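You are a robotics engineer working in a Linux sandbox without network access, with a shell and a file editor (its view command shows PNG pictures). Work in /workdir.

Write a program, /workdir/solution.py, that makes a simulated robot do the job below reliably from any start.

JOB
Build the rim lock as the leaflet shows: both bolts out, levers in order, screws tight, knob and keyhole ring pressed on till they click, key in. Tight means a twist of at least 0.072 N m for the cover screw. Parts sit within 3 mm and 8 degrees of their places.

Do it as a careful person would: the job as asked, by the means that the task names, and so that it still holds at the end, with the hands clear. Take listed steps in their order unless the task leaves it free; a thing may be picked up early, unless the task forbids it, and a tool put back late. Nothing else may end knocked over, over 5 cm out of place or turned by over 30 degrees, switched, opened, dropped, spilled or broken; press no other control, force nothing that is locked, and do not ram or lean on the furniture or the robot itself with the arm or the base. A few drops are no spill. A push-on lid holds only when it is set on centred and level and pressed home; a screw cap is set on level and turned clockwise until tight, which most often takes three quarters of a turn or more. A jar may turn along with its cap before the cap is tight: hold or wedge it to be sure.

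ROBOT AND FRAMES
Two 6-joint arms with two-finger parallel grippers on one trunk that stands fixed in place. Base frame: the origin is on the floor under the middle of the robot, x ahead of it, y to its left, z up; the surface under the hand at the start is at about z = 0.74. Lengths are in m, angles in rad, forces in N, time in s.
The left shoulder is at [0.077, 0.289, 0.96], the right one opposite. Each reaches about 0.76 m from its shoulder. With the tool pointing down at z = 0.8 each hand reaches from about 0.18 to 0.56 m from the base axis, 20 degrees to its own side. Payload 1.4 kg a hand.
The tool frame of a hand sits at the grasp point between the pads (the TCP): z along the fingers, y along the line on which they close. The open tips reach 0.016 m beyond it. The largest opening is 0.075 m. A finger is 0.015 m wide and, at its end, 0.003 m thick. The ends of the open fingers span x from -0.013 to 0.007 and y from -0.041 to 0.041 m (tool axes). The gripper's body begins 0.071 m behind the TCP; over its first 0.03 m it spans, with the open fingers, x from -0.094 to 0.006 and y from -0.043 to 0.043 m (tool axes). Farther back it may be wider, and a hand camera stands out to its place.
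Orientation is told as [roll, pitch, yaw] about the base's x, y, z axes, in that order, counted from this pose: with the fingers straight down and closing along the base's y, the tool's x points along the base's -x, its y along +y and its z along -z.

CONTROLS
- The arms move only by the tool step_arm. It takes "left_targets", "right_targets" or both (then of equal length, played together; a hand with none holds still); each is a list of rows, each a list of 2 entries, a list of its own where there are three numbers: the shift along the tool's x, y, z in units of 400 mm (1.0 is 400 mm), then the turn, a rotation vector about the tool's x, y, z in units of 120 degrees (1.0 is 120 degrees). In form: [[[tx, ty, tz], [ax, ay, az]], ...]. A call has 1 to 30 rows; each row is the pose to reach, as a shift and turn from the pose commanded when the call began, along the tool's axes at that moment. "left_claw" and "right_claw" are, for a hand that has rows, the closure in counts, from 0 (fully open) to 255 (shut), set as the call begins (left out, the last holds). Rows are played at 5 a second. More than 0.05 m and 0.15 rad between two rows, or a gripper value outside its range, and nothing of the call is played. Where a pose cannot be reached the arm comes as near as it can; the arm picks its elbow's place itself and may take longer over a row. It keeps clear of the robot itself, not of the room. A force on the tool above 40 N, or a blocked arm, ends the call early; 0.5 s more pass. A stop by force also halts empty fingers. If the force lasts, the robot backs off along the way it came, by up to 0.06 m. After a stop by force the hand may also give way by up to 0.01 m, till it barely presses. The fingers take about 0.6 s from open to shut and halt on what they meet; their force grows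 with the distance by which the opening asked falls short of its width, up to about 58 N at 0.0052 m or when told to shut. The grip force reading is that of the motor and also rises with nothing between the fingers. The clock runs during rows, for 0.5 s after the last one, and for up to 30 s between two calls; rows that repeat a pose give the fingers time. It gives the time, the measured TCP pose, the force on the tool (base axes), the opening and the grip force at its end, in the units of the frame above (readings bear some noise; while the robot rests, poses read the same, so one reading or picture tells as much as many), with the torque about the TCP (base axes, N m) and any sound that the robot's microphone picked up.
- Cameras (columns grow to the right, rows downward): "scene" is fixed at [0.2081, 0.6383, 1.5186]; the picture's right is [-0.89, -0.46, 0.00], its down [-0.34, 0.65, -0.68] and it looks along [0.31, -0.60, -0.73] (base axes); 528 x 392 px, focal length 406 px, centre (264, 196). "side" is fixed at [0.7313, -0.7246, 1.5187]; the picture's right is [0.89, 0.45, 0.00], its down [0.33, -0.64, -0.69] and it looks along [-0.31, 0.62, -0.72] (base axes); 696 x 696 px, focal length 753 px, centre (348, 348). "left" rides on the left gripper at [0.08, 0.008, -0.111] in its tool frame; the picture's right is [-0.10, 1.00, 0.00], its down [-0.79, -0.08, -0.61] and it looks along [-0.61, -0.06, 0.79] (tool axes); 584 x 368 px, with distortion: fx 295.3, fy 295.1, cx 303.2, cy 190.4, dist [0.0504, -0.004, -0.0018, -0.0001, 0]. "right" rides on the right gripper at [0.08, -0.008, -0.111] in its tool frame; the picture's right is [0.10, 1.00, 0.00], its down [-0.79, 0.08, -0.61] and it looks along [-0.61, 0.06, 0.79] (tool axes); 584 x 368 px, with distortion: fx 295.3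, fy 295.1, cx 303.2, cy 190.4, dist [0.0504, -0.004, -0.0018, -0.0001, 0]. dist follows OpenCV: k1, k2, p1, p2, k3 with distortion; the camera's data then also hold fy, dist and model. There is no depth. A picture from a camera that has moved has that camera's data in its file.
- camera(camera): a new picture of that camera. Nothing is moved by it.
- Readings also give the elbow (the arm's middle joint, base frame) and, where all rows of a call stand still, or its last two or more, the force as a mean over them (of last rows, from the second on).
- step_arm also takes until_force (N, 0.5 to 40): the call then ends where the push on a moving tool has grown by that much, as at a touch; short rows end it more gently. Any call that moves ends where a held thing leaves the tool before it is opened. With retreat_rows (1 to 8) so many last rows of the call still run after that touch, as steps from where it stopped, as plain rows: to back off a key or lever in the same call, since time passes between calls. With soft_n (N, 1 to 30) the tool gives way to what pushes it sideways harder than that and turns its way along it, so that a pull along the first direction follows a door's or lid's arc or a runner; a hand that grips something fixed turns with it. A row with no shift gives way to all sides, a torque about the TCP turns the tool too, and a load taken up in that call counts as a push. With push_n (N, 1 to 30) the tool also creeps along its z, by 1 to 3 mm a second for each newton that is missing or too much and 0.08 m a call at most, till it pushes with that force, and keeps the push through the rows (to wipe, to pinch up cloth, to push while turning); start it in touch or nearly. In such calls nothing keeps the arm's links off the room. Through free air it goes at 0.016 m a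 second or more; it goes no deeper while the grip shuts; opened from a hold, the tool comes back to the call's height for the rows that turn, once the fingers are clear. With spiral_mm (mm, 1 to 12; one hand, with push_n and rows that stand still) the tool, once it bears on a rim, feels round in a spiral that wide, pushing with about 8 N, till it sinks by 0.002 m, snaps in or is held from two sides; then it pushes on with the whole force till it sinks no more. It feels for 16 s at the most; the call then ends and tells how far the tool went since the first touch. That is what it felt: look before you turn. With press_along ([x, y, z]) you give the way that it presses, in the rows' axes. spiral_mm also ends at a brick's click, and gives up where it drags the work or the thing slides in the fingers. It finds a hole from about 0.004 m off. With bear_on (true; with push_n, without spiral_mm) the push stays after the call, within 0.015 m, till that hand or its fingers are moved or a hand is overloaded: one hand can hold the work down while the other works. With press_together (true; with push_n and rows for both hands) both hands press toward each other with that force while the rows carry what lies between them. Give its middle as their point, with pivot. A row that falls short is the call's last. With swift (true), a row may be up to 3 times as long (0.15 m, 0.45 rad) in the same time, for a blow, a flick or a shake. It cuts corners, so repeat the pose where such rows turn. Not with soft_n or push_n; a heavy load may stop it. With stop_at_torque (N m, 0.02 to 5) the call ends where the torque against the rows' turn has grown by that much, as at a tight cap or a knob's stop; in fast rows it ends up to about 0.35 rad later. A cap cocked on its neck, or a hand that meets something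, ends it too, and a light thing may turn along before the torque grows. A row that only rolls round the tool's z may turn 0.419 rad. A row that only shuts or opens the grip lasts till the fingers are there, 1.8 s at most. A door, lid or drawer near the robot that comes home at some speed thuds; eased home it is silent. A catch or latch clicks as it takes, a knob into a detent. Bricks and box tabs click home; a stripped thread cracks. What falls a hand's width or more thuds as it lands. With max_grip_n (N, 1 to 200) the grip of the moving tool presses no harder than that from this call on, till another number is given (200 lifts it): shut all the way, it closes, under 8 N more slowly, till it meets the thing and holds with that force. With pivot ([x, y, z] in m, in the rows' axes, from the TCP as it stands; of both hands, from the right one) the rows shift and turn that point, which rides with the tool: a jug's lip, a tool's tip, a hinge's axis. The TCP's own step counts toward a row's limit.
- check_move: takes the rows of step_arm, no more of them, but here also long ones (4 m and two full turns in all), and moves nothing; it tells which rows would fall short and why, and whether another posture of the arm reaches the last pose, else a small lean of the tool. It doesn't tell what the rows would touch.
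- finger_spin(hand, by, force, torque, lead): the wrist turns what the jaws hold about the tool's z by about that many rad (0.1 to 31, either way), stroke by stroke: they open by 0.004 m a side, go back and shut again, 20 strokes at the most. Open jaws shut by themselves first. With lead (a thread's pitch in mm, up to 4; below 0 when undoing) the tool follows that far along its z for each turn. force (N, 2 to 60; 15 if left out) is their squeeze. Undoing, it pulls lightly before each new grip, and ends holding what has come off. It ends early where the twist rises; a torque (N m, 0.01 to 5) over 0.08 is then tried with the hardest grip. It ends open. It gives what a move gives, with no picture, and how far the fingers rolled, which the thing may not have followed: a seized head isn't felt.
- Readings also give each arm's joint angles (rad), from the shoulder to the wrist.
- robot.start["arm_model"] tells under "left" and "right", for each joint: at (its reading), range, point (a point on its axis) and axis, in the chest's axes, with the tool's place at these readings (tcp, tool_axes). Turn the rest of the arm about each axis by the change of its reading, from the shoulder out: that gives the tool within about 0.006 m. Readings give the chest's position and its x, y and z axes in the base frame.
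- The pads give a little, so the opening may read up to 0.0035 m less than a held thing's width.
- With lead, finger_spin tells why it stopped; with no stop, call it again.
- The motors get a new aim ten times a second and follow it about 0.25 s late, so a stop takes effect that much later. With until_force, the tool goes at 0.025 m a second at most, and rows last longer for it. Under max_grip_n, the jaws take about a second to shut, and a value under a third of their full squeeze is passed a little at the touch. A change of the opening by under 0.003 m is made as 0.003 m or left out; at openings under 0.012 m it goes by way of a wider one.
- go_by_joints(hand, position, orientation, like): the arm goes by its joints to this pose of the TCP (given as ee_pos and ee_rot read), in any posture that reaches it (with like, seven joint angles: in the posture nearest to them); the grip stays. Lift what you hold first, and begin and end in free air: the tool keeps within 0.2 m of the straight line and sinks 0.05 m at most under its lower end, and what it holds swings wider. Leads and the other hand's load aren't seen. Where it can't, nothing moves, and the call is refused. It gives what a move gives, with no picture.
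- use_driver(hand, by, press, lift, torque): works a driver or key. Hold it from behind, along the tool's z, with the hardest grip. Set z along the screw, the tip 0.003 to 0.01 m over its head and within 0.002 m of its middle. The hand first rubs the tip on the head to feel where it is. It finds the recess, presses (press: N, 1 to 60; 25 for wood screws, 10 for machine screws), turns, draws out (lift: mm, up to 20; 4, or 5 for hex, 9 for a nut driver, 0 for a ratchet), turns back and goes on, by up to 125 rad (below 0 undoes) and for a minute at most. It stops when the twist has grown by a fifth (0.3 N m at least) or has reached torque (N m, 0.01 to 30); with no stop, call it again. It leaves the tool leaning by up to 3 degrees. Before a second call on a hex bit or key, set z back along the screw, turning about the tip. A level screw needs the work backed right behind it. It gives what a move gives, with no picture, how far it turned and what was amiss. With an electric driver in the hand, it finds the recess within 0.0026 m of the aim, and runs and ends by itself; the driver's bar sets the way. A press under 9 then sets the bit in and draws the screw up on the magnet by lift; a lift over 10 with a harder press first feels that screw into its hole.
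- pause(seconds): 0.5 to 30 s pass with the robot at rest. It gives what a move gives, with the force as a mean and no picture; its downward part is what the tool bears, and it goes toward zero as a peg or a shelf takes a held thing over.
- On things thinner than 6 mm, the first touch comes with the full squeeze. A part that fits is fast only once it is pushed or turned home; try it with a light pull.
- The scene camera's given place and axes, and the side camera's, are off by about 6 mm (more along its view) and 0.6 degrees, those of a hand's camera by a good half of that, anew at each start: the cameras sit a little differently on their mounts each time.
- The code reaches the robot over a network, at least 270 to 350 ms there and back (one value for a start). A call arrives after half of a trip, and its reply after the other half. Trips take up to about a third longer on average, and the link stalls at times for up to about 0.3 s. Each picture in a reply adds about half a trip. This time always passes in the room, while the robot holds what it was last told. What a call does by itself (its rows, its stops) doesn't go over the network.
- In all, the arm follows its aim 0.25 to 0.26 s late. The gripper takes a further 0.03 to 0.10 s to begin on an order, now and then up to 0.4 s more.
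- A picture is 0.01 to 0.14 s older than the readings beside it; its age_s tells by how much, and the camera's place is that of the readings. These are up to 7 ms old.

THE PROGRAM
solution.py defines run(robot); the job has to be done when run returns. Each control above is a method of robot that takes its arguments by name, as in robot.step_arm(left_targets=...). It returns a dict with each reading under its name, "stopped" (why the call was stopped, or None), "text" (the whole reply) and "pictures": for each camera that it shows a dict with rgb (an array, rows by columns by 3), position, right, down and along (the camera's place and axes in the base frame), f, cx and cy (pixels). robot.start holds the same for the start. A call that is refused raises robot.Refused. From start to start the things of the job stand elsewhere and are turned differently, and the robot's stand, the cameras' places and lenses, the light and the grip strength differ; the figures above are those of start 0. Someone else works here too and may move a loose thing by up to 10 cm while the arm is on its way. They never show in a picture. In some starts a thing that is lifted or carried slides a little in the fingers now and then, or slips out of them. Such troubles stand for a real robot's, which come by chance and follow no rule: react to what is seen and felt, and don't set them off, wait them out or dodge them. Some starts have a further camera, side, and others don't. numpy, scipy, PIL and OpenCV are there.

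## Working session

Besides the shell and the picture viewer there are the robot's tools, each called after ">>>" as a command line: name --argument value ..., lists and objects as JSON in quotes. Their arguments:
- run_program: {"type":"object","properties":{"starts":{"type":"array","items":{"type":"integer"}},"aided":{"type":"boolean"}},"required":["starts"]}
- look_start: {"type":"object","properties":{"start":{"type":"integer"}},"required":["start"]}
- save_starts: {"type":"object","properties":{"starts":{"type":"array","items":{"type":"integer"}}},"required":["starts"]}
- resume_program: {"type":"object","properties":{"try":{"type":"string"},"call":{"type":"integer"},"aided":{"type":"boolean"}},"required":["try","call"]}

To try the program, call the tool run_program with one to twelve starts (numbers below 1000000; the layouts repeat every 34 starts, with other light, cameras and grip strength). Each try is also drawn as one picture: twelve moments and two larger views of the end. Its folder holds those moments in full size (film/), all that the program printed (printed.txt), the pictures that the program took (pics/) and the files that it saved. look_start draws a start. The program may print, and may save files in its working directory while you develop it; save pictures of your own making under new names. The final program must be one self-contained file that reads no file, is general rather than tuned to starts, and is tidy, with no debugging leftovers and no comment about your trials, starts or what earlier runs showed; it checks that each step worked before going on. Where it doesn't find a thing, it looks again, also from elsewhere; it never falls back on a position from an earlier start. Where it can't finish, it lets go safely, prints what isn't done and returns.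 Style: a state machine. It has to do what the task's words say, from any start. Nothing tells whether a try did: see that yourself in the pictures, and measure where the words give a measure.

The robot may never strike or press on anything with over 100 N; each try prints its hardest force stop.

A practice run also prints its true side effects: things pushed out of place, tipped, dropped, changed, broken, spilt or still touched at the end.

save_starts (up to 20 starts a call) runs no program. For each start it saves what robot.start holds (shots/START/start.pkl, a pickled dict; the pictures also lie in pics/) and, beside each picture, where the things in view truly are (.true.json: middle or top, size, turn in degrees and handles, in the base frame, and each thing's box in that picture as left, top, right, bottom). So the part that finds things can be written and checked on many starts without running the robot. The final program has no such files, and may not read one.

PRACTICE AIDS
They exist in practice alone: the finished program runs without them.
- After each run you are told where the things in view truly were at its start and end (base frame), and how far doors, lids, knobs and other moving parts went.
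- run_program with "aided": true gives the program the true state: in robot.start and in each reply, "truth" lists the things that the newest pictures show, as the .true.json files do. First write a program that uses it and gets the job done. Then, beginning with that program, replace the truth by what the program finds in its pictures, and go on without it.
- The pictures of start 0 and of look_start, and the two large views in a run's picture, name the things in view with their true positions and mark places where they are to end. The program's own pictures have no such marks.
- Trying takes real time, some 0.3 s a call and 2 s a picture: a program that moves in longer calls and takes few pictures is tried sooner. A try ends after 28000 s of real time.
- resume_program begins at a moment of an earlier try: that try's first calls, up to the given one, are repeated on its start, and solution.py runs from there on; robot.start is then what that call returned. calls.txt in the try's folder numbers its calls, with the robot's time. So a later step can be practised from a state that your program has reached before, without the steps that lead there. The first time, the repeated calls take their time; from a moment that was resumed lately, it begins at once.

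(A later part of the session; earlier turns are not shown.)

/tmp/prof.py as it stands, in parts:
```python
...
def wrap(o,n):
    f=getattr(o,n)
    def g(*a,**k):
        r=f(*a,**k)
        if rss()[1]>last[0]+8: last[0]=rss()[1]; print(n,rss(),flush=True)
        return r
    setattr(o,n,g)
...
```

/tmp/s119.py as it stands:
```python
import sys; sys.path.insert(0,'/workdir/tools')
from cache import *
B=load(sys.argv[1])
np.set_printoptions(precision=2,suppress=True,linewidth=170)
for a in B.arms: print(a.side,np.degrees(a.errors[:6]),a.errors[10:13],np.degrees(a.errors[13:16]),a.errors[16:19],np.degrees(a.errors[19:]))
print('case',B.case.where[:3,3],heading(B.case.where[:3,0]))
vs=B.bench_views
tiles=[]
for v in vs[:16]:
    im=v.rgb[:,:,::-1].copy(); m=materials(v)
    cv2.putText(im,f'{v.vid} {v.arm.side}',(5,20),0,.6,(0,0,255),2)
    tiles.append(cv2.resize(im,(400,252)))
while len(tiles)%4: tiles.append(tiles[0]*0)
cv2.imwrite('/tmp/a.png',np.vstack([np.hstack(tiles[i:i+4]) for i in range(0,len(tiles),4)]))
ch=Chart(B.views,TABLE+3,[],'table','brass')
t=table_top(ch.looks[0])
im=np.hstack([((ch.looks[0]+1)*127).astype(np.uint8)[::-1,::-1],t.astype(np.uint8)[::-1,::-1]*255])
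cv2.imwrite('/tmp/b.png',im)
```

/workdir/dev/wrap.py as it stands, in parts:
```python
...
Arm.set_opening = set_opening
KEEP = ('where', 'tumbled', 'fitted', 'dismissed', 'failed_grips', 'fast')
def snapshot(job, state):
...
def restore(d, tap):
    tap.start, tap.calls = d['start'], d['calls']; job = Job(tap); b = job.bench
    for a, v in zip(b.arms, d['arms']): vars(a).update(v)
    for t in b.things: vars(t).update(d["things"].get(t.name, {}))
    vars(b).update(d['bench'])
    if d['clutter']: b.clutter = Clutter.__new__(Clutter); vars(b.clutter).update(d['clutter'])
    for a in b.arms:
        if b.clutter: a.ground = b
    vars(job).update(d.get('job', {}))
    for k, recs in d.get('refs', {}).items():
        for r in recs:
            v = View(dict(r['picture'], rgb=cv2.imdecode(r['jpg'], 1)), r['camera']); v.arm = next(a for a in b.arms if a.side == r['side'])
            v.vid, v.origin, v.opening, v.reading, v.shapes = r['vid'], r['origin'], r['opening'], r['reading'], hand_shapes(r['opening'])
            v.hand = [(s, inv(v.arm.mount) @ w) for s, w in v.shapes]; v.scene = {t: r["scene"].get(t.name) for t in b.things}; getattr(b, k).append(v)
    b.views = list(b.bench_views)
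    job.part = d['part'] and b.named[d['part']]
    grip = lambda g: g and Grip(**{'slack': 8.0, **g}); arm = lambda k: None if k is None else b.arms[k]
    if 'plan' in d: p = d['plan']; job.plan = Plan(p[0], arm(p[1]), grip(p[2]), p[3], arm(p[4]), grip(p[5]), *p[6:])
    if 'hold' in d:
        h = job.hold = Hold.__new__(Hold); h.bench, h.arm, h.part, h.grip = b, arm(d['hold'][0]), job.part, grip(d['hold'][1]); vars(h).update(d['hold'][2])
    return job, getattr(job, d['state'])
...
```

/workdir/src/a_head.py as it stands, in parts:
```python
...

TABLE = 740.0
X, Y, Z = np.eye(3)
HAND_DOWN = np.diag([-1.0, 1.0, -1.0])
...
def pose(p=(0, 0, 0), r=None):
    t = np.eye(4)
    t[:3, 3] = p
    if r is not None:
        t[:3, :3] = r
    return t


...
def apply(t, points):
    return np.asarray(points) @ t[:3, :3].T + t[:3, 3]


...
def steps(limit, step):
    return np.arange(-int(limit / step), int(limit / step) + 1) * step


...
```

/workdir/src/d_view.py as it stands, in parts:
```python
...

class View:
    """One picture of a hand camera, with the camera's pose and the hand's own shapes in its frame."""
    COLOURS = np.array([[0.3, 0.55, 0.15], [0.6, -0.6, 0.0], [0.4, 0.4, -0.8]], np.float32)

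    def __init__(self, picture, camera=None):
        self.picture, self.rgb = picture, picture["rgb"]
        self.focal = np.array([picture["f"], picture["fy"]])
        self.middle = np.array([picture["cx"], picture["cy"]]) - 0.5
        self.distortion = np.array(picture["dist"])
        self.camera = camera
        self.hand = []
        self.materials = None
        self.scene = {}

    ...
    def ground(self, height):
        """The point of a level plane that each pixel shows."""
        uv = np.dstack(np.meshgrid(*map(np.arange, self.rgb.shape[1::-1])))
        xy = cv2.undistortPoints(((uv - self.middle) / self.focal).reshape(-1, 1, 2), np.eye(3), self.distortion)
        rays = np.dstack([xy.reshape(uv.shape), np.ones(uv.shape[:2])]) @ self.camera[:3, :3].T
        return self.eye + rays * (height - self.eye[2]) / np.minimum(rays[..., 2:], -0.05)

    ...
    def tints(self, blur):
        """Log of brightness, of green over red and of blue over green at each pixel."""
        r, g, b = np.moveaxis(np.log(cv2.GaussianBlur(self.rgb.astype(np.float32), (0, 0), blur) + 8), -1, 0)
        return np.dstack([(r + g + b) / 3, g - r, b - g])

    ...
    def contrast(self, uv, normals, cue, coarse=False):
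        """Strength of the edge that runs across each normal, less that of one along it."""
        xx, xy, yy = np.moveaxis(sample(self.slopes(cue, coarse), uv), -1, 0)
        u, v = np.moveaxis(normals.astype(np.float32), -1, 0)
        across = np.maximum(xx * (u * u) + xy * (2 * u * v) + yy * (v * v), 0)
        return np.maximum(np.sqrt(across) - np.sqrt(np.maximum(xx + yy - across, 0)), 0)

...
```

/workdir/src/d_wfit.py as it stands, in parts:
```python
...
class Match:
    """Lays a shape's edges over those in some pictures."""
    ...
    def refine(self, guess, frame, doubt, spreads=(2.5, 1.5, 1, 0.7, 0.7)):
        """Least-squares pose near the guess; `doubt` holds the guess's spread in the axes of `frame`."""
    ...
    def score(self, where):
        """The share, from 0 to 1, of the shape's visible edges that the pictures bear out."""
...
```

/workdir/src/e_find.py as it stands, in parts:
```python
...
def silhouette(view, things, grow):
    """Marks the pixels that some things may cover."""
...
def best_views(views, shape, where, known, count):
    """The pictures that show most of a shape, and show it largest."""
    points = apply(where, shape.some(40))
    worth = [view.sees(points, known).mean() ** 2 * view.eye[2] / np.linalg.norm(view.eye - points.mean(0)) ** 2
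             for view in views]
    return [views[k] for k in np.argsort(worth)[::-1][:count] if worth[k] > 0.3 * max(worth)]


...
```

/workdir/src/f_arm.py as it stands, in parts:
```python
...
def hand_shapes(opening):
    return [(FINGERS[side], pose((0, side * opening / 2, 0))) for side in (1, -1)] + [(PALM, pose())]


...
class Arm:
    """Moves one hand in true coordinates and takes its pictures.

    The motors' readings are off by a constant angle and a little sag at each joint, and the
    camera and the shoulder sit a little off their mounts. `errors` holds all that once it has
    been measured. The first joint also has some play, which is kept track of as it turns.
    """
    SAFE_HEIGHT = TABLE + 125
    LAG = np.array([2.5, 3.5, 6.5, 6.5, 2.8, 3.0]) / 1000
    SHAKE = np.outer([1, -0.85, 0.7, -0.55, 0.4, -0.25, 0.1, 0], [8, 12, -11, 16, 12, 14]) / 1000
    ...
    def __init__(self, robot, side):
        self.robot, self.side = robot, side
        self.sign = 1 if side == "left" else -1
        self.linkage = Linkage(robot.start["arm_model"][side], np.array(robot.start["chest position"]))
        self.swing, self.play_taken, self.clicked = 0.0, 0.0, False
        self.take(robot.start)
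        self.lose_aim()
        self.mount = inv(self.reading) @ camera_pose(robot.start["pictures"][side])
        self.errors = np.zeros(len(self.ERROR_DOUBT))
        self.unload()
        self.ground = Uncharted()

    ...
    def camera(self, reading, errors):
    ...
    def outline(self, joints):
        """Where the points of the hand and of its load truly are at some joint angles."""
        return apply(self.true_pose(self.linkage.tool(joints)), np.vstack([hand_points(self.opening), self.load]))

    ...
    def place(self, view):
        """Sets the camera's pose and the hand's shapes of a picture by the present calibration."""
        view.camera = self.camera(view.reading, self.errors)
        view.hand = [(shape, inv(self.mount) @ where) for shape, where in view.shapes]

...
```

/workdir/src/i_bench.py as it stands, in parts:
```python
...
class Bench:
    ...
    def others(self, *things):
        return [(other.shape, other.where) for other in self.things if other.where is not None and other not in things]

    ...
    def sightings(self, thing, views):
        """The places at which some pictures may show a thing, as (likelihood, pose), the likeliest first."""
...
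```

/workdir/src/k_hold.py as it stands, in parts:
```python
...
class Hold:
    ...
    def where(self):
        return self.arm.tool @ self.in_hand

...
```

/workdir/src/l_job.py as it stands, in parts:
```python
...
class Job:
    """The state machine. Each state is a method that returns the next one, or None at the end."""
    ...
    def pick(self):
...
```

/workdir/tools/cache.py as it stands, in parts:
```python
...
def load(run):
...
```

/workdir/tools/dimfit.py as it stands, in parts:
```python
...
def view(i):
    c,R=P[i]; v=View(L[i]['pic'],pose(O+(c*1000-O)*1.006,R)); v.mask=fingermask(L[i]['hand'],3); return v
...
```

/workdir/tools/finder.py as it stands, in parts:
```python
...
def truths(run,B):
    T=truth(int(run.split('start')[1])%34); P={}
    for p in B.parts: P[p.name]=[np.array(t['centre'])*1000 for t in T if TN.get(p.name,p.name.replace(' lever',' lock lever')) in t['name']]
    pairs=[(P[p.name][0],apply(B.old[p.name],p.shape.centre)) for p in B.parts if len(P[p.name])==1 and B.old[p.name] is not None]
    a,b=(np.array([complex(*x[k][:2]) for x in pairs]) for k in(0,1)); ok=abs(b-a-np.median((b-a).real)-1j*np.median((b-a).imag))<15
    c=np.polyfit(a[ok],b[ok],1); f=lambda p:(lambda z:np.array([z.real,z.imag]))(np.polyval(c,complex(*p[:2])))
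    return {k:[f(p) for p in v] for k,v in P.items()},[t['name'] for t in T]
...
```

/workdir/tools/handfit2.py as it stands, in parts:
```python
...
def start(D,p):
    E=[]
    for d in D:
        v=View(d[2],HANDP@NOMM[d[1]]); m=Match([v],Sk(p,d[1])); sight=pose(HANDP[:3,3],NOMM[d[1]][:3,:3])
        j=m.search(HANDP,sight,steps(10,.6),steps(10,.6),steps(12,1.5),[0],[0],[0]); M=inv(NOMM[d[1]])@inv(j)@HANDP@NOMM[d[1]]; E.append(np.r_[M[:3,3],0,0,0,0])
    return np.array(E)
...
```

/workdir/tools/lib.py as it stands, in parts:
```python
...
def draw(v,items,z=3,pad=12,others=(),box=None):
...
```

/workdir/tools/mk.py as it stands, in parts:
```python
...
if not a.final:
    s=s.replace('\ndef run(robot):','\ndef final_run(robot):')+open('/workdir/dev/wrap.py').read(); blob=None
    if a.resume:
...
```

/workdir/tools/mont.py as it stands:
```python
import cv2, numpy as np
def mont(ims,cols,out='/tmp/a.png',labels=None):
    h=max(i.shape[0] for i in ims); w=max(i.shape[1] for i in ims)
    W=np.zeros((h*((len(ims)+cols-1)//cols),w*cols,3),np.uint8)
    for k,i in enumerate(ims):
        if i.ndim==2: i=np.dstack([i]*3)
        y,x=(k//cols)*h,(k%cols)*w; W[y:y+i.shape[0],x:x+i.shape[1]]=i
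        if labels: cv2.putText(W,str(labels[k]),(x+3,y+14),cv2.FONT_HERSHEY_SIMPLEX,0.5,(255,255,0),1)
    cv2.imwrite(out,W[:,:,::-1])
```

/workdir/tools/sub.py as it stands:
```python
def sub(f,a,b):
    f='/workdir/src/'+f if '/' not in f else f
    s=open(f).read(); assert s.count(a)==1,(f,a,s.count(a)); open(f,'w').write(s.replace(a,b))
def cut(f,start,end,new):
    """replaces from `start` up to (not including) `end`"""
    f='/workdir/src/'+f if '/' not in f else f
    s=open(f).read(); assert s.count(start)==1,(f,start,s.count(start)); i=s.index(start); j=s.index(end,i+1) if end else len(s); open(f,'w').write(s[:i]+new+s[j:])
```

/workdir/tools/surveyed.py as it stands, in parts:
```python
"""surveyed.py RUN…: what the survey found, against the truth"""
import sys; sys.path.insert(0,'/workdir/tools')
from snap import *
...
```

```bash
cd /workdir && cat > /tmp/cast.py <<'E'
import sys; sys.path.insert(0,'/workdir/tools')
from snap import *
import glob,os
rows=[];tiles=[]
for f in sorted(glob.glob('/workdir/shots/*/start.pkl')):
    n=int(f.split('/')[-2]); st=pickle.load(open(f,'rb')); r=R(); r.start=st
    for side in('right','left'):
        a=Arm(r,side); v=View(st['pictures'][side]); v.arm,v.reading,v.shapes=a,a.reading,hand_shapes(75); a.place(v)
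        t=v.tints(.8); hand=cv2.erode(silhouette(v,v.hand_shapes(),0).astype(np.uint8),np.ones((21,21),np.uint8))>0; free=~silhouette(v,v.hand_shapes(),14)
        F=np.median(t[hand],axis=0)
        g=v.ground(TABLE); on=free&(g[...,0]>280)&(g[...,0]<560)
        gg=t[...,1][on]; hi=t[on][(gg>np.percentile(gg,60))]
        T=np.median(hi,axis=0)
        rows.append((n,side=='left',*F,*T)); tiles.append(cv2.resize(v.rgb[:,:,::-1],(266,168)))
rows=np.array(rows); np.set_printoptions(precision=2,suppress=True,linewidth=170)
q=lambda x:np.percentile(x,[0,2,10,50,90,98,100],axis=0).T
print('finger\n',q(rows[:,2:5]),'\ntable\n',q(rows[:,5:]),'\ndiff\n',q(rows[:,5:]-rows[:,2:5]))
o=np.argsort(rows[:,6]); pick=[*o[:6],*o[-6:],*np.argsort(rows[:,7])[[0,1,2,-1,-2,-3]],*np.argsort(rows[:,5])[[0,1,2,-1,-2,-3]]]
for k in pick: cv2.putText(tiles[k],'%d %.2f %.2f %.2f'%(rows[k,0],*rows[k,5:]),(3,14),0,.45,(0,0,255),1)
cv2.imwrite('/tmp/a.png',np.vstack([np.hstack([tiles[k] for k in pick[i:i+6]]) for i in range(0,24,6)]))
print(rows[o[:12]]); print(np.corrcoef(rows[:,2:].T))
E
rm -f /tmp/a.png; OMP_NUM_THREADS=1 timeout 500 python3 /tmp/cast.py
```

```text
finger
 [[ 3.57  4.2   4.27  4.4   4.52  4.62  4.73]
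 [-0.03 -0.01  0.02  0.07  0.12  0.15  0.2 ]
 [ 0.05  0.06  0.09  0.13  0.17  0.2   0.21]] 
table
 [[ 4.08  4.71  4.79  4.91  5.05  5.15  5.21]
 [ 0.15  0.18  0.2   0.24  0.29  0.31  0.34]
 [-0.05 -0.04 -0.02  0.01  0.06  0.07  0.1 ]] 
diff
 [[ 0.31  0.35  0.41  0.5   0.61  0.67  0.79]
 [ 0.11  0.12  0.14  0.17  0.2   0.22  0.24]
 [-0.17 -0.16 -0.15 -0.12 -0.09 -0.07 -0.05]]
[[  24.      1.      4.54   -0.01    0.06    5.03    0.15   -0.05]
 [5014.      0.      4.32   -0.01    0.09    4.95    0.15   -0.05]
 [5042.      1.      4.4     0.01    0.1     4.94    0.16   -0.04]
 [  26.      0.      4.25   -0.01    0.11    4.72    0.17   -0.02]
 [  18.      1.      4.32    0.04    0.12    4.83    0.18   -0.02]
 [  11.      1.      4.73   -0.03    0.06    5.12    0.18   -0.01]
 [5042.      0.      4.37    0.01    0.11    4.95    0.18   -0.03]
 [5014.      1.      4.39    0.04    0.08    4.94    0.19   -0.04]
 [  25.      0.      4.39    0.      0.11    4.89    0.19   -0.01]
 [   1.      1.      4.52    0.04    0.1     5.1     0.19   -0.02]
 [5035.      1.      4.36    0.04    0.12    4.8     0.19   -0.01]
 [  14.      1.      4.29    0.06    0.12    4.82    0.19   -0.  ]]
[[ 1.   -0.24 -0.31  0.78 -0.1  -0.09]
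 [-0.24  1.    0.8  -0.1   0.75  0.59]
 [-0.31  0.8   1.   -0.18  0.55  0.77]
 [ 0.78 -0.1  -0.18  1.   -0.15 -0.19]
 [-0.1   0.75  0.55 -0.15  1.    0.73]
 [-0.09  0.59  0.77 -0.19  0.73  1.  ]]
```

View /tmp/a.png

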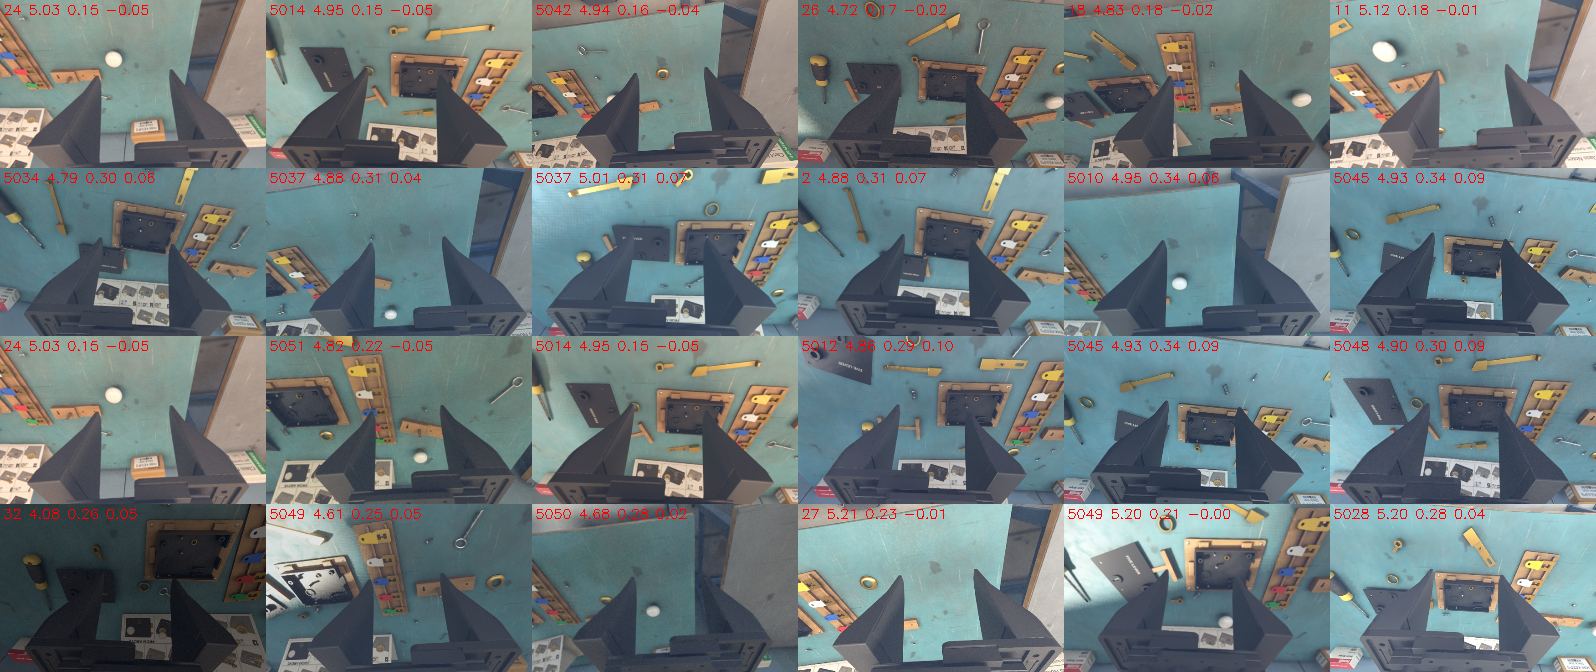

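```bash
cd /workdir && ls runs/040_start119/pics | head -8; cat > /tmp/m.py <<'E'
import cv2,glob,numpy as np,sys
fs=sorted(glob.glob('/workdir/runs/040_start119/pics/*.png'))
fs=[f for f in fs if '000' in f]+[f for f in fs if '000' not in f][::3]
tiles=[]
for f in fs[:24]:
    im=cv2.resize(cv2.imread(f),(266,168)); cv2.putText(im,f.split('/')[-1],(3,14),0,.45,(0,0,255),1); tiles.append(im)
while len(tiles)%6: tiles.append(tiles[0]*0)
cv2.imwrite('/tmp/a.png',np.vstack([np.hstack(tiles[i:i+6]) for i in range(0,len(tiles),6)]))
E
rm -f /tmp/a.png; python3 /tmp/m.py
```

```text
000_left.json
000_left.png
000_right.json
000_right.png
000_scene.json
000_scene.png
000_side.json
000_side.png
```

View /tmp/a.png

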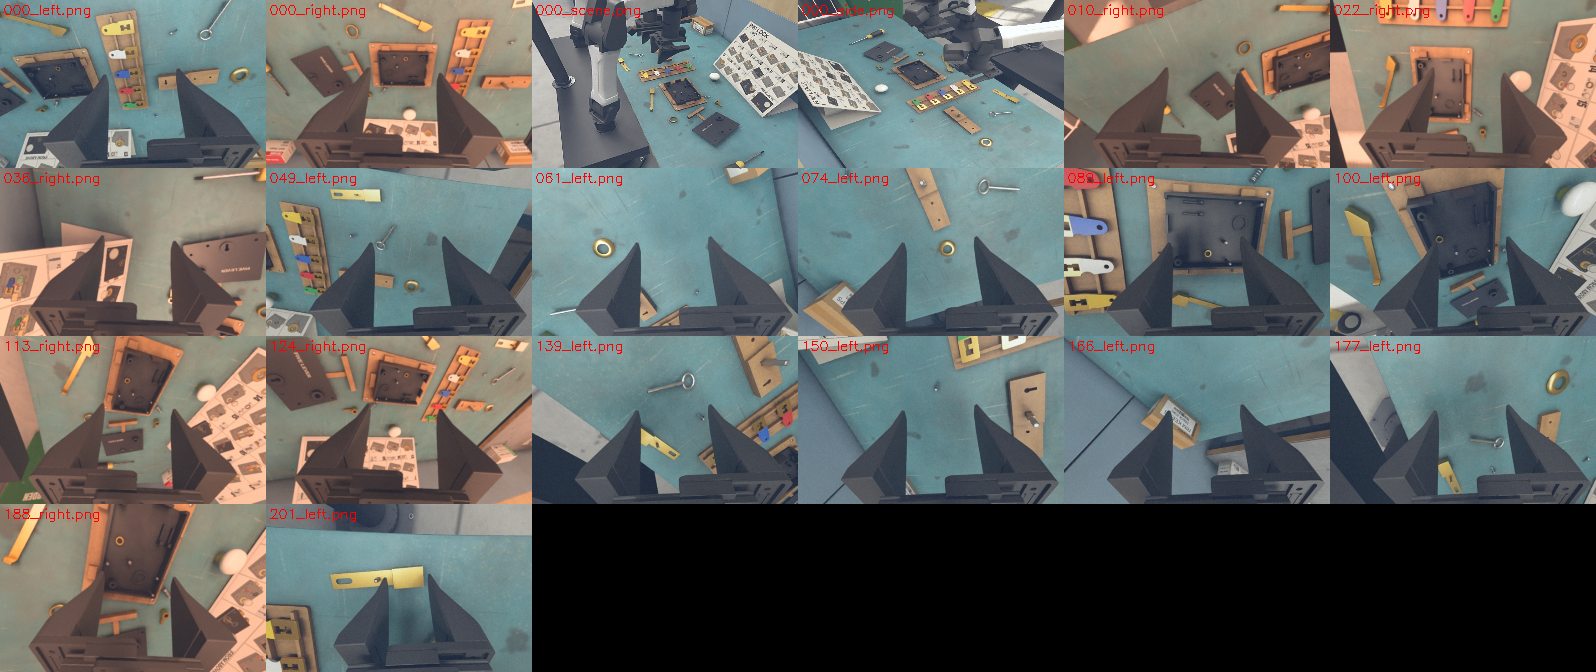

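```bash
cd /workdir && python3 - <<'E'
import sys; sys.path.insert(0,'tools')
from sub import *
sub('d_view.py','''class View:
''','''def colour_balance(rgb):
    """Gains that undo a camera's colour cast, judged by the greenest part of a picture, which is the table."""
    pixels = cv2.blur(rgb, (5, 5)).reshape(-1, 3) + 8.0
    green = pixels[:, 1] / pixels[:, 0]
    table = np.median(pixels[green > np.percentile(green, 75)], axis=0)
    return np.float32(TABLE_COLOUR * table[1] / table)


class View:
''')
sub('d_view.py','''        self.camera = camera
''','''        self.camera, self.balance = camera, 1.0
''')
sub('d_view.py','r, g, b = np.moveaxis(np.log(cv2.GaussianBlur(self.rgb.astype(np.float32), (0, 0), blur) + 8), -1, 0)',
 'r, g, b = np.moveaxis(np.log((cv2.GaussianBlur(np.float32(self.rgb), (0, 0), blur) + 8) * self.balance), -1, 0)')
sub('a_head.py','TABLE = 740.0\n','TABLE, TABLE_COLOUR = 740.0, np.array([0.785, 1.0, 1.015])\n')
sub('f_arm.py','''        self.errors = np.zeros(len(self.ERROR_DOUBT))
''','''        self.balance = colour_balance(robot.start["pictures"][side]["rgb"])
        self.errors = np.zeros(len(self.ERROR_DOUBT))
''')
sub('f_arm.py','''        """Sets the camera's pose and the hand's shapes of a picture by the present calibration."""
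        view.camera = self.camera(view.reading, self.errors)''','''        """Sets the camera's pose, its colours and the hand's shapes of a picture by the present calibration."""
        view.camera, view.balance = self.camera(view.reading, self.errors), self.balance''')
E
cat tools/layouts.py | head -30; cat tools/resurvey.py | head -30; cat tools/lib.py | head -20
```

```text
from offline import *
CASES=pickle.load(open('/workdir/dev/cases.pkl','rb')); CASES[23]=(520,-95,90); CASES[29]=(450,-140,90)
LEAF=pickle.load(open('/workdir/dev/leaflets.pkl','rb'))
def fake_clutter(n):
    c=Clutter.__new__(Clutter); b=LEAF[n].copy(); b[:,:150]&=False; b[:,-150:]&=False; b=ndimage.binary_dilation(b,iterations=3); c.low=np.array([150.,-600.])
    b[:25]=True; vars(c).update(__import__('oldclutter').upgrade(dict(low=c.low,to_any=1-b*1)))
    return c
def layout(n):
    r=R(); r.start=pickle.load(open(f'/workdir/shots/{n}/start.pkl','rb')); B=Bench([Arm(r,s) for s in('right','left')]); B.clutter=fake_clutter(n)
    rng=np.random.default_rng(n); T=truth(n); used=[]
    lev=[t for t in T if 'lever' in t['name']]; yaw=lev[0]['yaw']+180
    B.case.where=flat(*CASES[n][:2],TABLE,CASES[n][2])
    for p in B.parts:
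        ts=[t for t in T if t['name']==NAMES.get(p.name,p.name.replace(' lever',' lock lever')) and t not in used]
        if not ts: continue
        t=ts[0]; used.append(t); y=t['yaw']+{'follower':90}.get(p.name,180)
        if p.name in('key','first screw','second screw'): y=rng.uniform(0,360)
        W=flat(0,0,TABLE,y)@p.rests[0]; d=np.array(t['centre'])*1000-apply(W,p.shape.centre)
        p.where=shifted(W,d*(1,1,p.name in('cover','spindle')))
    B.rack.where=shifted(B.named['blue lever'].where,-14*Z); B.stand.where=shifted(B.named['spindle'].where,-4*Z)
    return B
def att(T): 
    z=T[:3,2]; return '%2.0f°'%np.degrees(np.arccos(-z[2]))
import sys; sys.path.insert(0,'/workdir/tools')
from snap import *
import json
def pictures(run):
    out=[]
    for f in sorted(glob.glob(f'/workdir/runs/{run}/pics/*.json'),key=lambda f:int(os.path.basename(f).split('_')[0])):
        b=os.path.basename(f)[:-5]; k,side=b.split('_')[:2]
        if int(k) and side in('left','right'):
            p=json.load(open(f)); p['file']=f[:-4]+'png'; p['side']=side; p['call']=int(k); out.append(p)
    return out
def resurvey(run,keep=None):
    d=pickle.load(open(f'/workdir/runs/{run}/snap/0.pkl','rb')); r=R(); r.start=d['start']; B=Job(r).bench; P=pictures(run)
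    nominal={a.side:a.mount.copy() for a in B.arms}
    def look(a):
        p=P.pop(0); assert p['side']==a.side; p['rgb']=cv2.imread(p['file'])[:,:,::-1].copy()
        rd=camera_pose(p)@inv(nominal[a.side]); q=a.linkage.joints(rd)[0]; a.play_taken=np.clip(a.play_taken+a.swing-q,-a.PLAY,a.PLAY); a.swing=q
        a.reading=nudged(rd,np.r_[0,0,0,Z*a.play_taken],a.linkage.base)
        v=View(p); v.arm,v.reading,v.shapes=a,a.reading,hand_shapes(75); a.place(v); return v
    for a in B.arms:
        a.look=lambda a=a:look(a); a.travel=a.set_opening=a.park=lambda *x:None
    cal=B.calibrate
    def calibrate(s): B.last=s; cal(s)
    B.calibrate=calibrate
    B.look_twice=lambda *x:[]
    while B.clutter is None:
        try: B.survey()
        except Setback as e: print(e)
    return B
def save_sightings(run):
    B=resurvey(run); T=[B.case,B.rack,B.stand,*B.parts]
import sys,pickle,time,glob,os
sys.path.insert(0,'/workdir/tools')
for _f in sorted(glob.glob('/workdir/src/*.py')): exec(compile(open(_f).read(),_f,'exec'))
from mont import mont
np.set_printoptions(precision=2,suppress=True,linewidth=200)
def draw(v,items,z=3,pad=12,others=(),box=None):
    U=[v.project(apply(T,v.visible_edges(S,T,others)[0])) for S,T in items]; A=np.vstack(U+[v.project(apply(items[0][1],items[0][0].centre[None]))])
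    B=A if box is None else np.array(box); a=np.clip(B.min(0)-pad,0,[570,355]).astype(int); b=np.maximum(B.max(0)+pad,a+10).astype(int)
    im=v.rgb[a[1]:b[1],a[0]:b[0]]; im=(255*np.clip(im/max(np.percentile(im,97),1),0,1)**.8).astype(np.uint8)
    if z>10: z=min(8,z/max(im.shape[:2]))
    im=cv2.resize(im,None,fx=z,fy=z,interpolation=cv2.INTER_CUBIC)
    for u in ((A-a+.5)*z-.5).round().astype(int):
        if 0<=u[0]<im.shape[1] and 0<=u[1]<im.shape[0]: im[u[1],u[0]]=(255,0,0)
    return im
```

```bash
cd /workdir && python3 - <<'E'
import sys; sys.path.insert(0,'tools')
from sub import *
sub('/workdir/tools/lib.py','from mont import mont','from mont import mont\n_cb=colour_balance\ndef colour_balance(rgb): return np.ones(3,np.float32) if rgb is None else _cb(rgb)')
sub('/workdir/dev/wrap.py','KEEP = (','_cb = colour_balance\ndef colour_balance(rgb): return np.ones(3, np.float32) if rgb is None else _cb(rgb)\nKEEP = (')
sub('/workdir/dev/wrap.py',"v.vid, v.origin, v.opening,","v.balance = v.arm.balance; v.vid, v.origin, v.opening,")
sub('/workdir/dev/wrap.py',"'dismissed', ","")
sub('/workdir/tools/cache.py',"['start']; B=Job(r).bench","['start']\n    for s in('left','right'): r.start['pictures'][s]['rgb']=cv2.imread(f'/workdir/runs/{run}/pics/000_{s}.png')[:,:,::-1].copy()\n    B=Job(r).bench")
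E
cat > /tmp/cast2.py <<'E'
import sys; sys.path.insert(0,'/workdir/tools')
from snap import *
rows=[]
for f in sorted(glob.glob('/workdir/shots/*/start.pkl')):
    st=pickle.load(open(f,'rb')); r=R(); r.start=st
    for side in('right','left'):
        a=Arm(r,side); v=View(st['pictures'][side]); v.arm,v.reading,v.shapes=a,a.reading,hand_shapes(75); a.place(v)
        t=v.tints(.8); free=~silhouette(v,v.hand_shapes(),14)
        g=v.ground(TABLE); on=free&(g[...,0]>280)&(g[...,0]<560)
        gg=t[...,1][on]; rows.append(np.median(t[on][(gg>np.percentile(gg,60))],axis=0))
print(np.percentile(rows,[0,2,10,50,90,98,100],axis=0).T)
E
OMP_NUM_THREADS=1 timeout 500 python3 /tmp/cast2.py;  OMP_NUM_THREADS=1 timeout 500 python3 /tmp/s119.py 040_start119
```

```text
[[ 4.08  4.7   4.79  4.92  5.06  5.16  5.22]
 [ 0.17  0.2   0.21  0.22  0.23  0.24  0.24]
 [-0.07 -0.    0.01  0.01  0.02  0.02  0.02]]
right [-1.04  0.12 -0.23  2.91  2.37 -3.  ] [0.04 0.21 0.01] [0.13 0.01 0.07] [ 0.47 -3.04 -1.54] [-0.27 -0.8  -0.13]
left [ 0.17  0.39 -0.54  1.46 -2.92 -3.47] [ 0.07 -0.13 -0.57] [-0.   -0.04  0.03] [-0.47  3.06 -1.43] [ 0.25 -0.71  0.02]
case [ 405.01 -152.07  739.99] 89.53111005143067
```

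View /tmp/b.png

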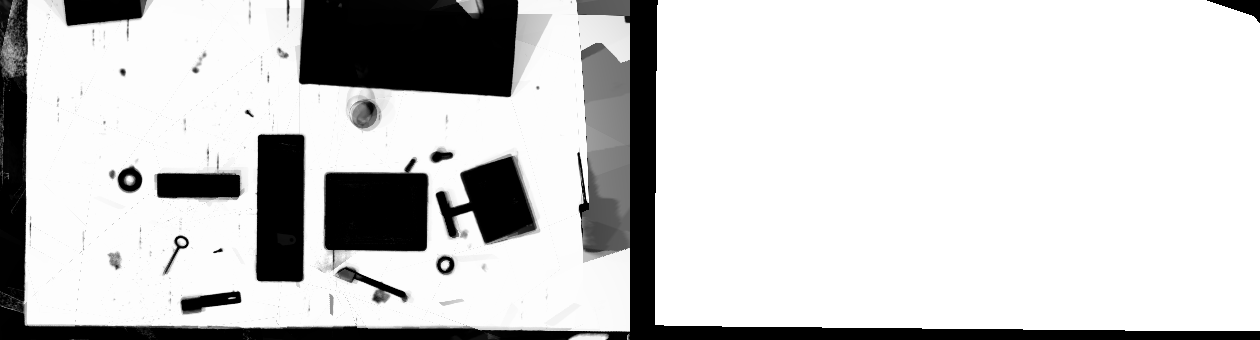

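```bash
cd /workdir && python3 - <<'E'
import sys; sys.path.insert(0,'tools')
from sub import *
sub('d_view.py','''        r, g, b = np.moveaxis(np.log((cv2.GaussianBlur(np.float32(self.rgb), (0, 0), blur) + 8) * self.balance), -1, 0)''',
'''        rgb = (cv2.GaussianBlur(np.float32(self.rgb), (0, 0), blur) + 8) * self.balance
        r, g, b = np.moveaxis(np.log(np.minimum(rgb, 255 * np.min(self.balance))), -1, 0)''')
sub('a_head.py','[0.785, 1.0, 1.015]','[0.775, 1.0, 1.015]')
E
cat > tools/cands.py <<'E'
"""cands.py RUN [names]: the finder's candidates in a run's survey views (all of them), against the truth"""
import sys; sys.path.insert(0,'/workdir/tools')
from finder import *
run=sys.argv[1]; B=load(run); P,N=truths(run,B)
for name in sys.argv[2:]:
    p=B.named[name]; old=p.where; p.where=None
    if 'screw' in name: B.named['first screw'].where=B.named['second screw'].where=None
    for tag,views in (('wide',B.bench_views),('all',B.views)):
        S=B.sightings(p,views)
        print(name,tag,'chosen',old is not None and apply(old,p.shape.centre)[:2].round(),'true',np.round(P[name]),[(round(l,2),*apply(w,p.shape.centre)[:2].round()) for l,w in S])
    p.where=old
E
export OMP_NUM_THREADS=1; (timeout 500 python3 tools/cands.py 040_start119 cover latch knob follower "keyhole ring" spring | sed 's/np.float64//g;s/np.float32//g' > /tmp/1.txt &  timeout 500 python3 tools/cands.py 040_start115 spring  | sed 's/np.float64//g;s/np.float32//g'; timeout 500 python3 tools/cands.py 040_start123 "first screw" | sed 's/np.float64//g;s/np.float32//g'; wait); cat /tmp/1.txt
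```

```text
spring wide chosen [ 578. -185.] true [[348.  13.]] [((0.17), (348.0), (12.0)), ((0.06), (237.0), (-141.0)), ((0.06), (460.0), (-599.0)), ((0.05), (798.0), (165.0)), ((0.04), (306.0), (-30.0)), ((0.04), (387.0), (511.0))]
spring all chosen [ 578. -185.] true [[348.  13.]] [((0.11), (348.0), (13.0)), ((0.1), (571.0), (-182.0)), ((0.04), (797.0), (166.0)), ((0.04), (459.0), (-598.0)), ((0.03), (387.0), (511.0)), ((0.02), (311.0), (-14.0))]
first screw wide chosen [491. 262.] true [[327.  49.]] [((0.18), (490.0), (260.0)), ((0.11), (328.0), (48.0)), ((0.1), (480.0), (-612.0)), ((0.09), (465.0), (-614.0)), ((0.07), (487.0), (330.0)), ((0.05), (693.0), (308.0))]
first screw all chosen [491. 262.] true [[327.  49.]] [((0.18), (490.0), (261.0)), ((0.1), (327.0), (50.0)), ((0.08), (490.0), (-611.0)), ((0.06), (814.0), (501.0)), ((0.05), (689.0), (306.0)), ((0.02), (254.0), (-199.0))]
cover wide chosen False true [[ 428. -398.]] [((0.5), (430.0), (-398.0))]
cover all chosen False true [[ 428. -398.]] [((0.5), (430.0), (-398.0))]
latch wide chosen False true [[ 263. -145.]] [((0.38), (263.0), (-144.0)), ((0.15), (379.0), (-301.0)), ((0.14), (420.0), (-288.0))]
latch all chosen False true [[ 263. -145.]] [((0.36), (264.0), (-145.0)), ((0.12), (374.0), (-302.0)), ((0.09), (421.0), (-288.0))]
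knob wide chosen False true [[ 590. -126.]] [((0.47), (591.0), (-124.0))]
knob all chosen False true [[ 590. -126.]] [((0.37), (591.0), (-125.0))]
follower wide chosen False true [[ 514. -285.]] [((0.48), (516.0), (-285.0)), ((0.13), (426.0), (-287.0)), ((0.11), (248.0), (-195.0))]
follower all chosen False true [[ 514. -285.]] [((0.45), (516.0), (-285.0)), ((0.09), (248.0), (-193.0)), ((0.06), (281.0), (-89.0))]
keyhole ring wide chosen False true [] [((0.49), (299.0), (-291.0))]
keyhole ring all chosen False true [] [((0.5), (300.0), (-291.0))]
spring wide chosen False true [[ 497. -222.]] [((0.21), (498.0), (-221.0)), ((0.15), (472.0), (-331.0)), ((0.12), (358.0), (-371.0)), ((0.11), (350.0), (-383.0)), ((0.11), (482.0), (-335.0)), ((0.04), (489.0), (-564.0))]
spring all chosen False true [[ 497. -222.]] [((0.23), (498.0), (-222.0)), ((0.14), (351.0), (-382.0)), ((0.12), (471.0), (-332.0)), ((0.09), (354.0), (-373.0)), ((0.08), (480.0), (-336.0)), ((0.04), (489.0), (-564.0))]
```

```bash
cd /workdir && cat > /tmp/c2.py <<'E'
import sys; sys.path.insert(0,'/workdir/tools')
from finder import *
run=sys.argv[1]; B=load(run); p=B.named[sys.argv[2]]; p.where=None
S=B.sightings(p,B.views)[:3]; tiles=[]
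for l,w in S:
    vs=best_views(B.views,p.shape,w,B.others(p),4)
    for v in (vs*4)[:4]:
        im=draw(v,[(p.shape,w)],z=380,pad=22); sc=Match([v],p.shape,B.others(p),p.cue)
        r=sc.refine(w,pose(apply(w,p.shape.centre)),p.looseness)
        t=np.zeros((390,390,3),np.uint8); t[:im.shape[0],:im.shape[1]]=im[:390,:390]
        cv2.putText(t,'%d l%.2f s%.2f own %.2f'%(v.vid,l,sc.score(w),sc.score(r)),(3,20),0,.6,(255,255,0),2); tiles.append(t[:,:,::-1])
cv2.imwrite('/tmp/a.png',np.vstack([np.hstack(tiles[i:i+4]) for i in range(0,len(tiles),4)]))
E
rm -f /tmp/a.png; OMP_NUM_THREADS=1 timeout 500 python3 /tmp/c2.py 040_start115 spring
```

```text
(no output)
```

View /tmp/a.png

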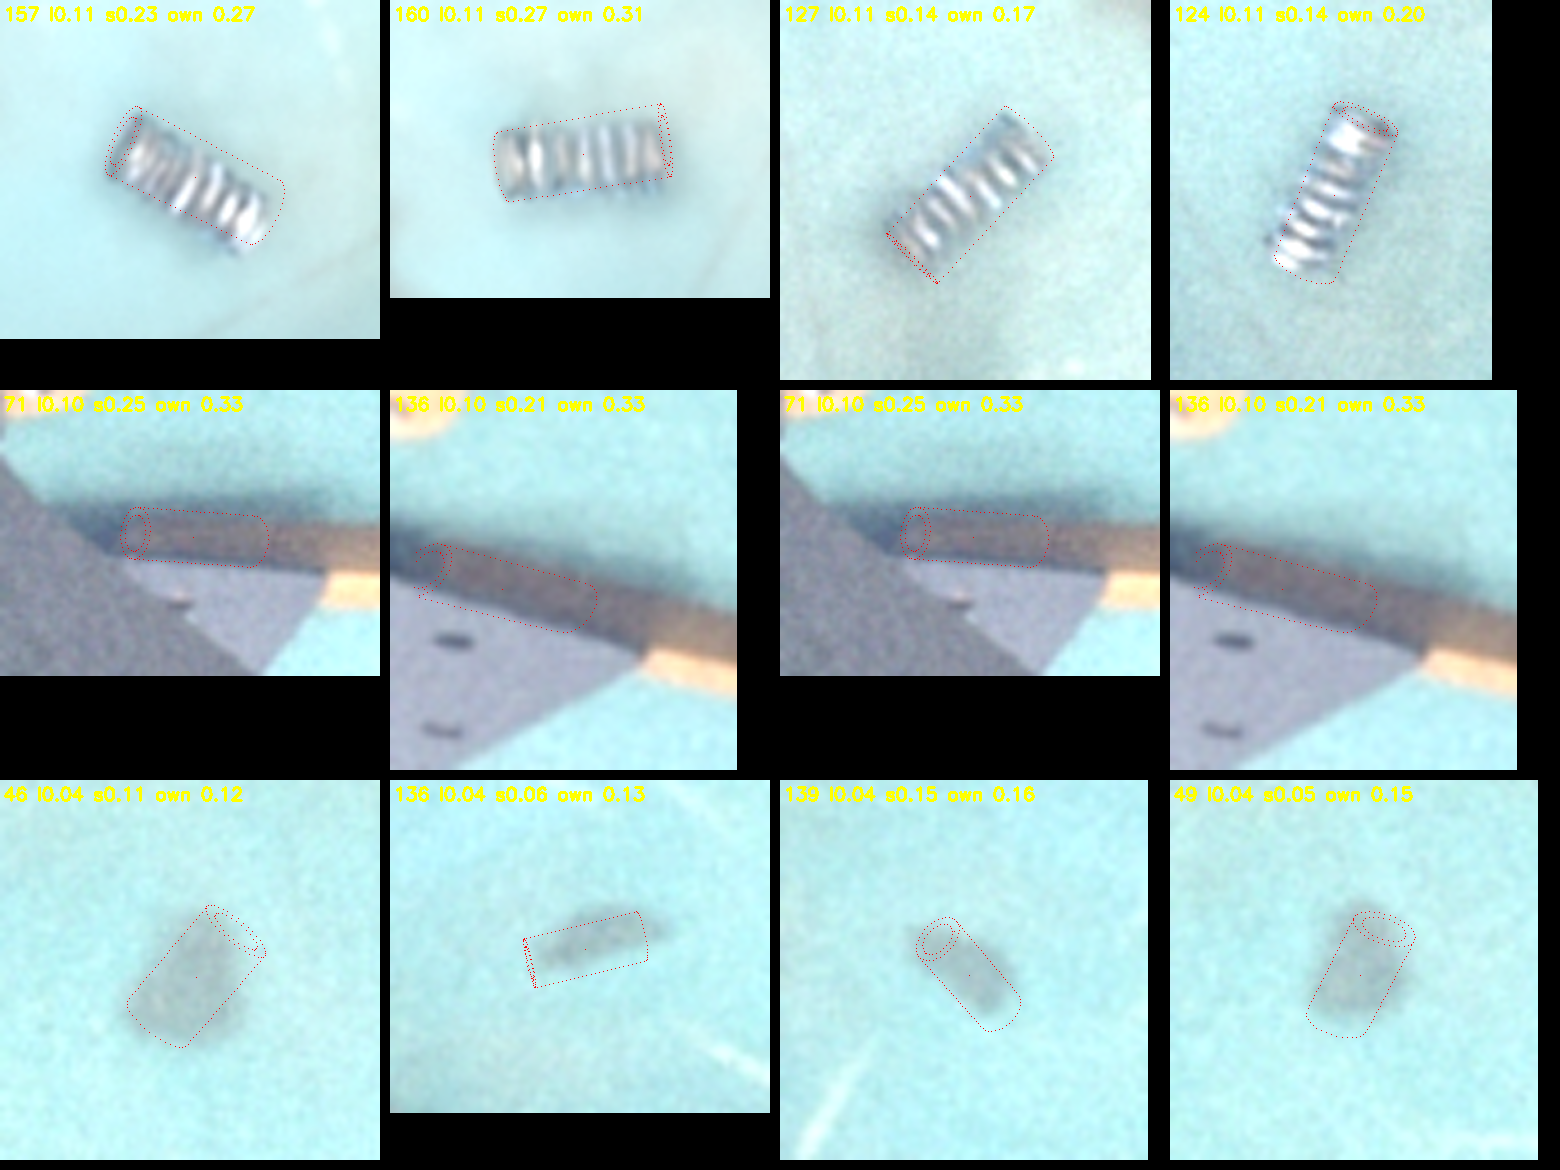

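```bash
cd /workdir && grep -n "^SPRING" src/c_shapes.py; cat > /tmp/rib.py <<'E'
import sys; sys.path.insert(0,'/workdir/tools')
from finder import *
def ribbing(view,where):
    points=apply(where,[(x,y,z) for x in(-2,0,2) for y in(0,) for z in steps(9,.5)])
    uv,normals,_=view.outline(points,where[:3,2])
    c=view.contrast(uv,normals[:,::-1]*(1,-1),'shade')
    return np.mean(c/(c+3))
for run in sys.argv[1:]:
    B=load(run); P,N=truths(run,B); p=B.named['spring']; p.where=None
    for tag,views in (('wide',B.bench_views),('all',B.views)):
        out=[]
        for l,w in B.sightings(p,views)[:4]:
            vs=best_views(views,p.shape,w,B.others(p),3)
            out.append('%s%.2f(%s)'%('*' if P['spring'] and np.linalg.norm(w[:2,3]-P['spring'][0])<8 else ' ',l,' '.join('%.2f'%ribbing(v,w) for v in vs)))
        print(run,tag.ljust(4),'  '.join(out),flush=True)
E
export OMP_NUM_THREADS=1; (timeout 560 python3 /tmp/rib.py 040_start11{4,5,6,7,8,9} 036_start10{2,4,5} 035_start18 > /tmp/1.txt & timeout 560 python3 /tmp/rib.py 040_start12{0,1,2,3} 036_start1{09,10,13} 035_start{21,23,28}; wait); cat /tmp/1.txt
```

```text
78:SPRING = Shape(post(0, 0, 5.6, -13.5, 13.5, bore=3.9))
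040_start120 wide *0.19(0.06 0.08 0.01)   0.09(0.04 0.02 0.00)   0.07(0.11 0.00)   0.06(0.00 0.00 0.00)
040_start120 all  *0.21(0.53 0.56 0.20)   0.12(0.06 0.07 0.11)   0.07(0.12 0.00 0.00)   0.05(0.00 0.00 0.01)
040_start121 wide *0.22(0.05 0.12)   0.13(0.02)   0.09(0.00)   0.08(0.00)
040_start121 all  *0.24(0.56 0.47 0.19)   0.09(0.00 0.00 0.00)   0.09(0.00 0.00 0.00)   0.06(0.03 0.12 0.02)
040_start122 wide *0.33(0.34 0.39)   0.14(0.46 0.14)   0.10(0.04 0.01)   0.06(0.00)
040_start122 all  *0.14(0.57 0.69 0.66)   0.11(0.02 0.02 0.01)   0.10(0.42 0.39 0.26)   0.06(0.04 0.04)
040_start123 wide *0.14(0.42 0.31 0.16)   0.12(0.03 0.01)   0.10(0.07 0.01)   0.10(0.15 0.00)
040_start123 all  *0.12(0.43 0.61 0.57)   0.10(0.03 0.00 0.02)   0.09(0.07 0.01 0.02)   0.09(0.02 0.09 0.04)
036_start109 wide  0.16(0.05)  *0.11(0.15 0.06)   0.10(0.03)   0.07(0.02)
036_start109 all   0.12(0.00 0.05 0.00)   0.10(0.03)   0.08(0.19 0.15)   0.07(0.02)
036_start110 wide *0.24(0.02 0.10 0.04)   0.10(0.01 0.00 0.00)   0.09(0.00 0.18)   0.09(0.01 0.00)
036_start110 all  *0.28(0.45 0.15 0.02)   0.10(0.01 0.00 0.00)   0.08(0.01 0.12)   0.06(0.01 0.00 0.02)
036_start113 wide *0.19(0.08 0.17 0.15)   0.08(0.00 0.00 0.00)   0.06(0.12 0.21)   0.05(0.00 0.00)
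036_start113 all  *0.19(0.58 0.30 0.38)   0.07(0.00 0.00 0.00)   0.05(0.12 0.21)   0.05(0.00 0.00)
035_start21 wide *0.16(0.54 0.38)   0.12(0.02)   0.08(0.00)   0.07(0.04)
035_start21 all  *0.15(0.56 0.41 0.01)   0.07(0.00)   0.04(0.02)   0.03(0.02 0.01 0.02)
035_start23 wide *0.14(0.00)   0.13(0.00 0.02 0.00)   0.08(0.07)   0.06(0.00 0.00)
035_start23 all  *0.12(0.06 0.08 0.06)   0.10(0.00 0.06 0.00)   0.08(0.07)   0.06(0.00 0.00 0.00)
035_start28 wide *0.12(0.10 0.19)   0.10(0.00 0.00)   0.09(0.00)   0.07(0.00)
035_start28 all  *0.13(0.10 0.20 0.01)   0.09(0.00)   0.09(0.00 0.00 0.00)   0.06(0.09 0.06)
040_start114 wide *0.09(0.47 0.32 0.34)   0.05(0.04 0.01 0.10)   0.03(0.06 0.03 0.08)   0.03(0.05 0.02 0.01)
040_start114 all  *0.11(0.66 0.59 0.41)   0.02(0.02 0.02 0.02)   0.01(0.05 0.03 0.04)   0.01(0.06 0.04 0.02)
040_start115 wide *0.17(0.06 0.13 0.32)   0.06(0.00 0.04)   0.06(0.04 0.04)   0.05(0.04 0.12 0.06)
040_start115 all  *0.11(0.37 0.58 0.52)   0.10(0.00 0.00)   0.04(0.02 0.01 0.03)   0.04(0.03 0.03 0.03)
040_start116 wide  0.13(0.29)  *0.13(0.07 0.35 0.07)   0.07(0.01)   0.04(0.03)
040_start116 all  *0.11(0.56 0.51 0.17)   0.03(0.03 0.04 0.04)   0.02(0.09 0.03 0.14)   0.02(0.17 0.27 0.31)
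040_start117 wide *0.17(0.22 0.20)   0.08(0.03)   0.07(0.03)   0.07(0.01)
040_start117 all  *0.12(0.50 0.51 0.53)   0.09(0.02 0.02 0.01)   0.06(0.00 0.02 0.03)   0.06(0.05 0.01 0.06)
040_start118 wide *0.20(0.11 0.55)   0.14(0.02)   0.07(0.23 0.02)   0.07(0.02 0.01)
040_start118 all  *0.18(0.53 0.58 0.42)   0.06(0.20 0.02 0.00)   0.05(0.21 0.08 0.23)   0.03(0.09 0.04 0.05)
040_start119 wide *0.21(0.01 0.09 0.12)   0.15(0.02 0.01 0.05)   0.12(0.02 0.04)   0.11(0.03 0.03)
040_start119 all  *0.23(0.49 0.37 0.00)   0.14(0.01 0.02 0.00)   0.12(0.02 0.02 0.03)   0.09(0.02 0.06 0.03)
036_start102 wide  0.14(0.14)  *0.13(0.54 0.05 0.05)   0.07(0.00)   0.05(0.03 0.01 0.02)
036_start102 all  *0.14(0.08 0.10 0.27)   0.08(0.14 0.08)   0.07(0.00 0.00)   0.05(0.03 0.01 0.02)
036_start104 wide  0.08(0.13)   0.07(0.31)   0.06(0.14 0.25 0.35)   0.04(0.33 0.29 0.25)
036_start104 all  *0.11(0.45 0.27 0.54)   0.06(0.30 0.09)   0.04(0.33 0.29 0.25)   0.04(0.00 0.00 0.00)
036_start105 wide *0.13(0.27 0.08 0.08)   0.12(0.00)   0.05(0.01 0.01)   0.03(0.02 0.01)
036_start105 all   0.12(0.00 0.00 0.00)  *0.11(0.41 0.11 0.16)   0.05(0.01 0.01 0.08)   0.03(0.01 0.02 0.02)
035_start18 wide *0.24(0.06 0.43)   0.12(0.00 0.00)   0.09(0.00)   0.08(0.00 0.00)
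035_start18 all  *0.20(0.38 0.48 0.27)   0.11(0.00 0.00 0.00)   0.10(0.01 0.00 0.00)   0.09(0.00 0.00 0.04)
```

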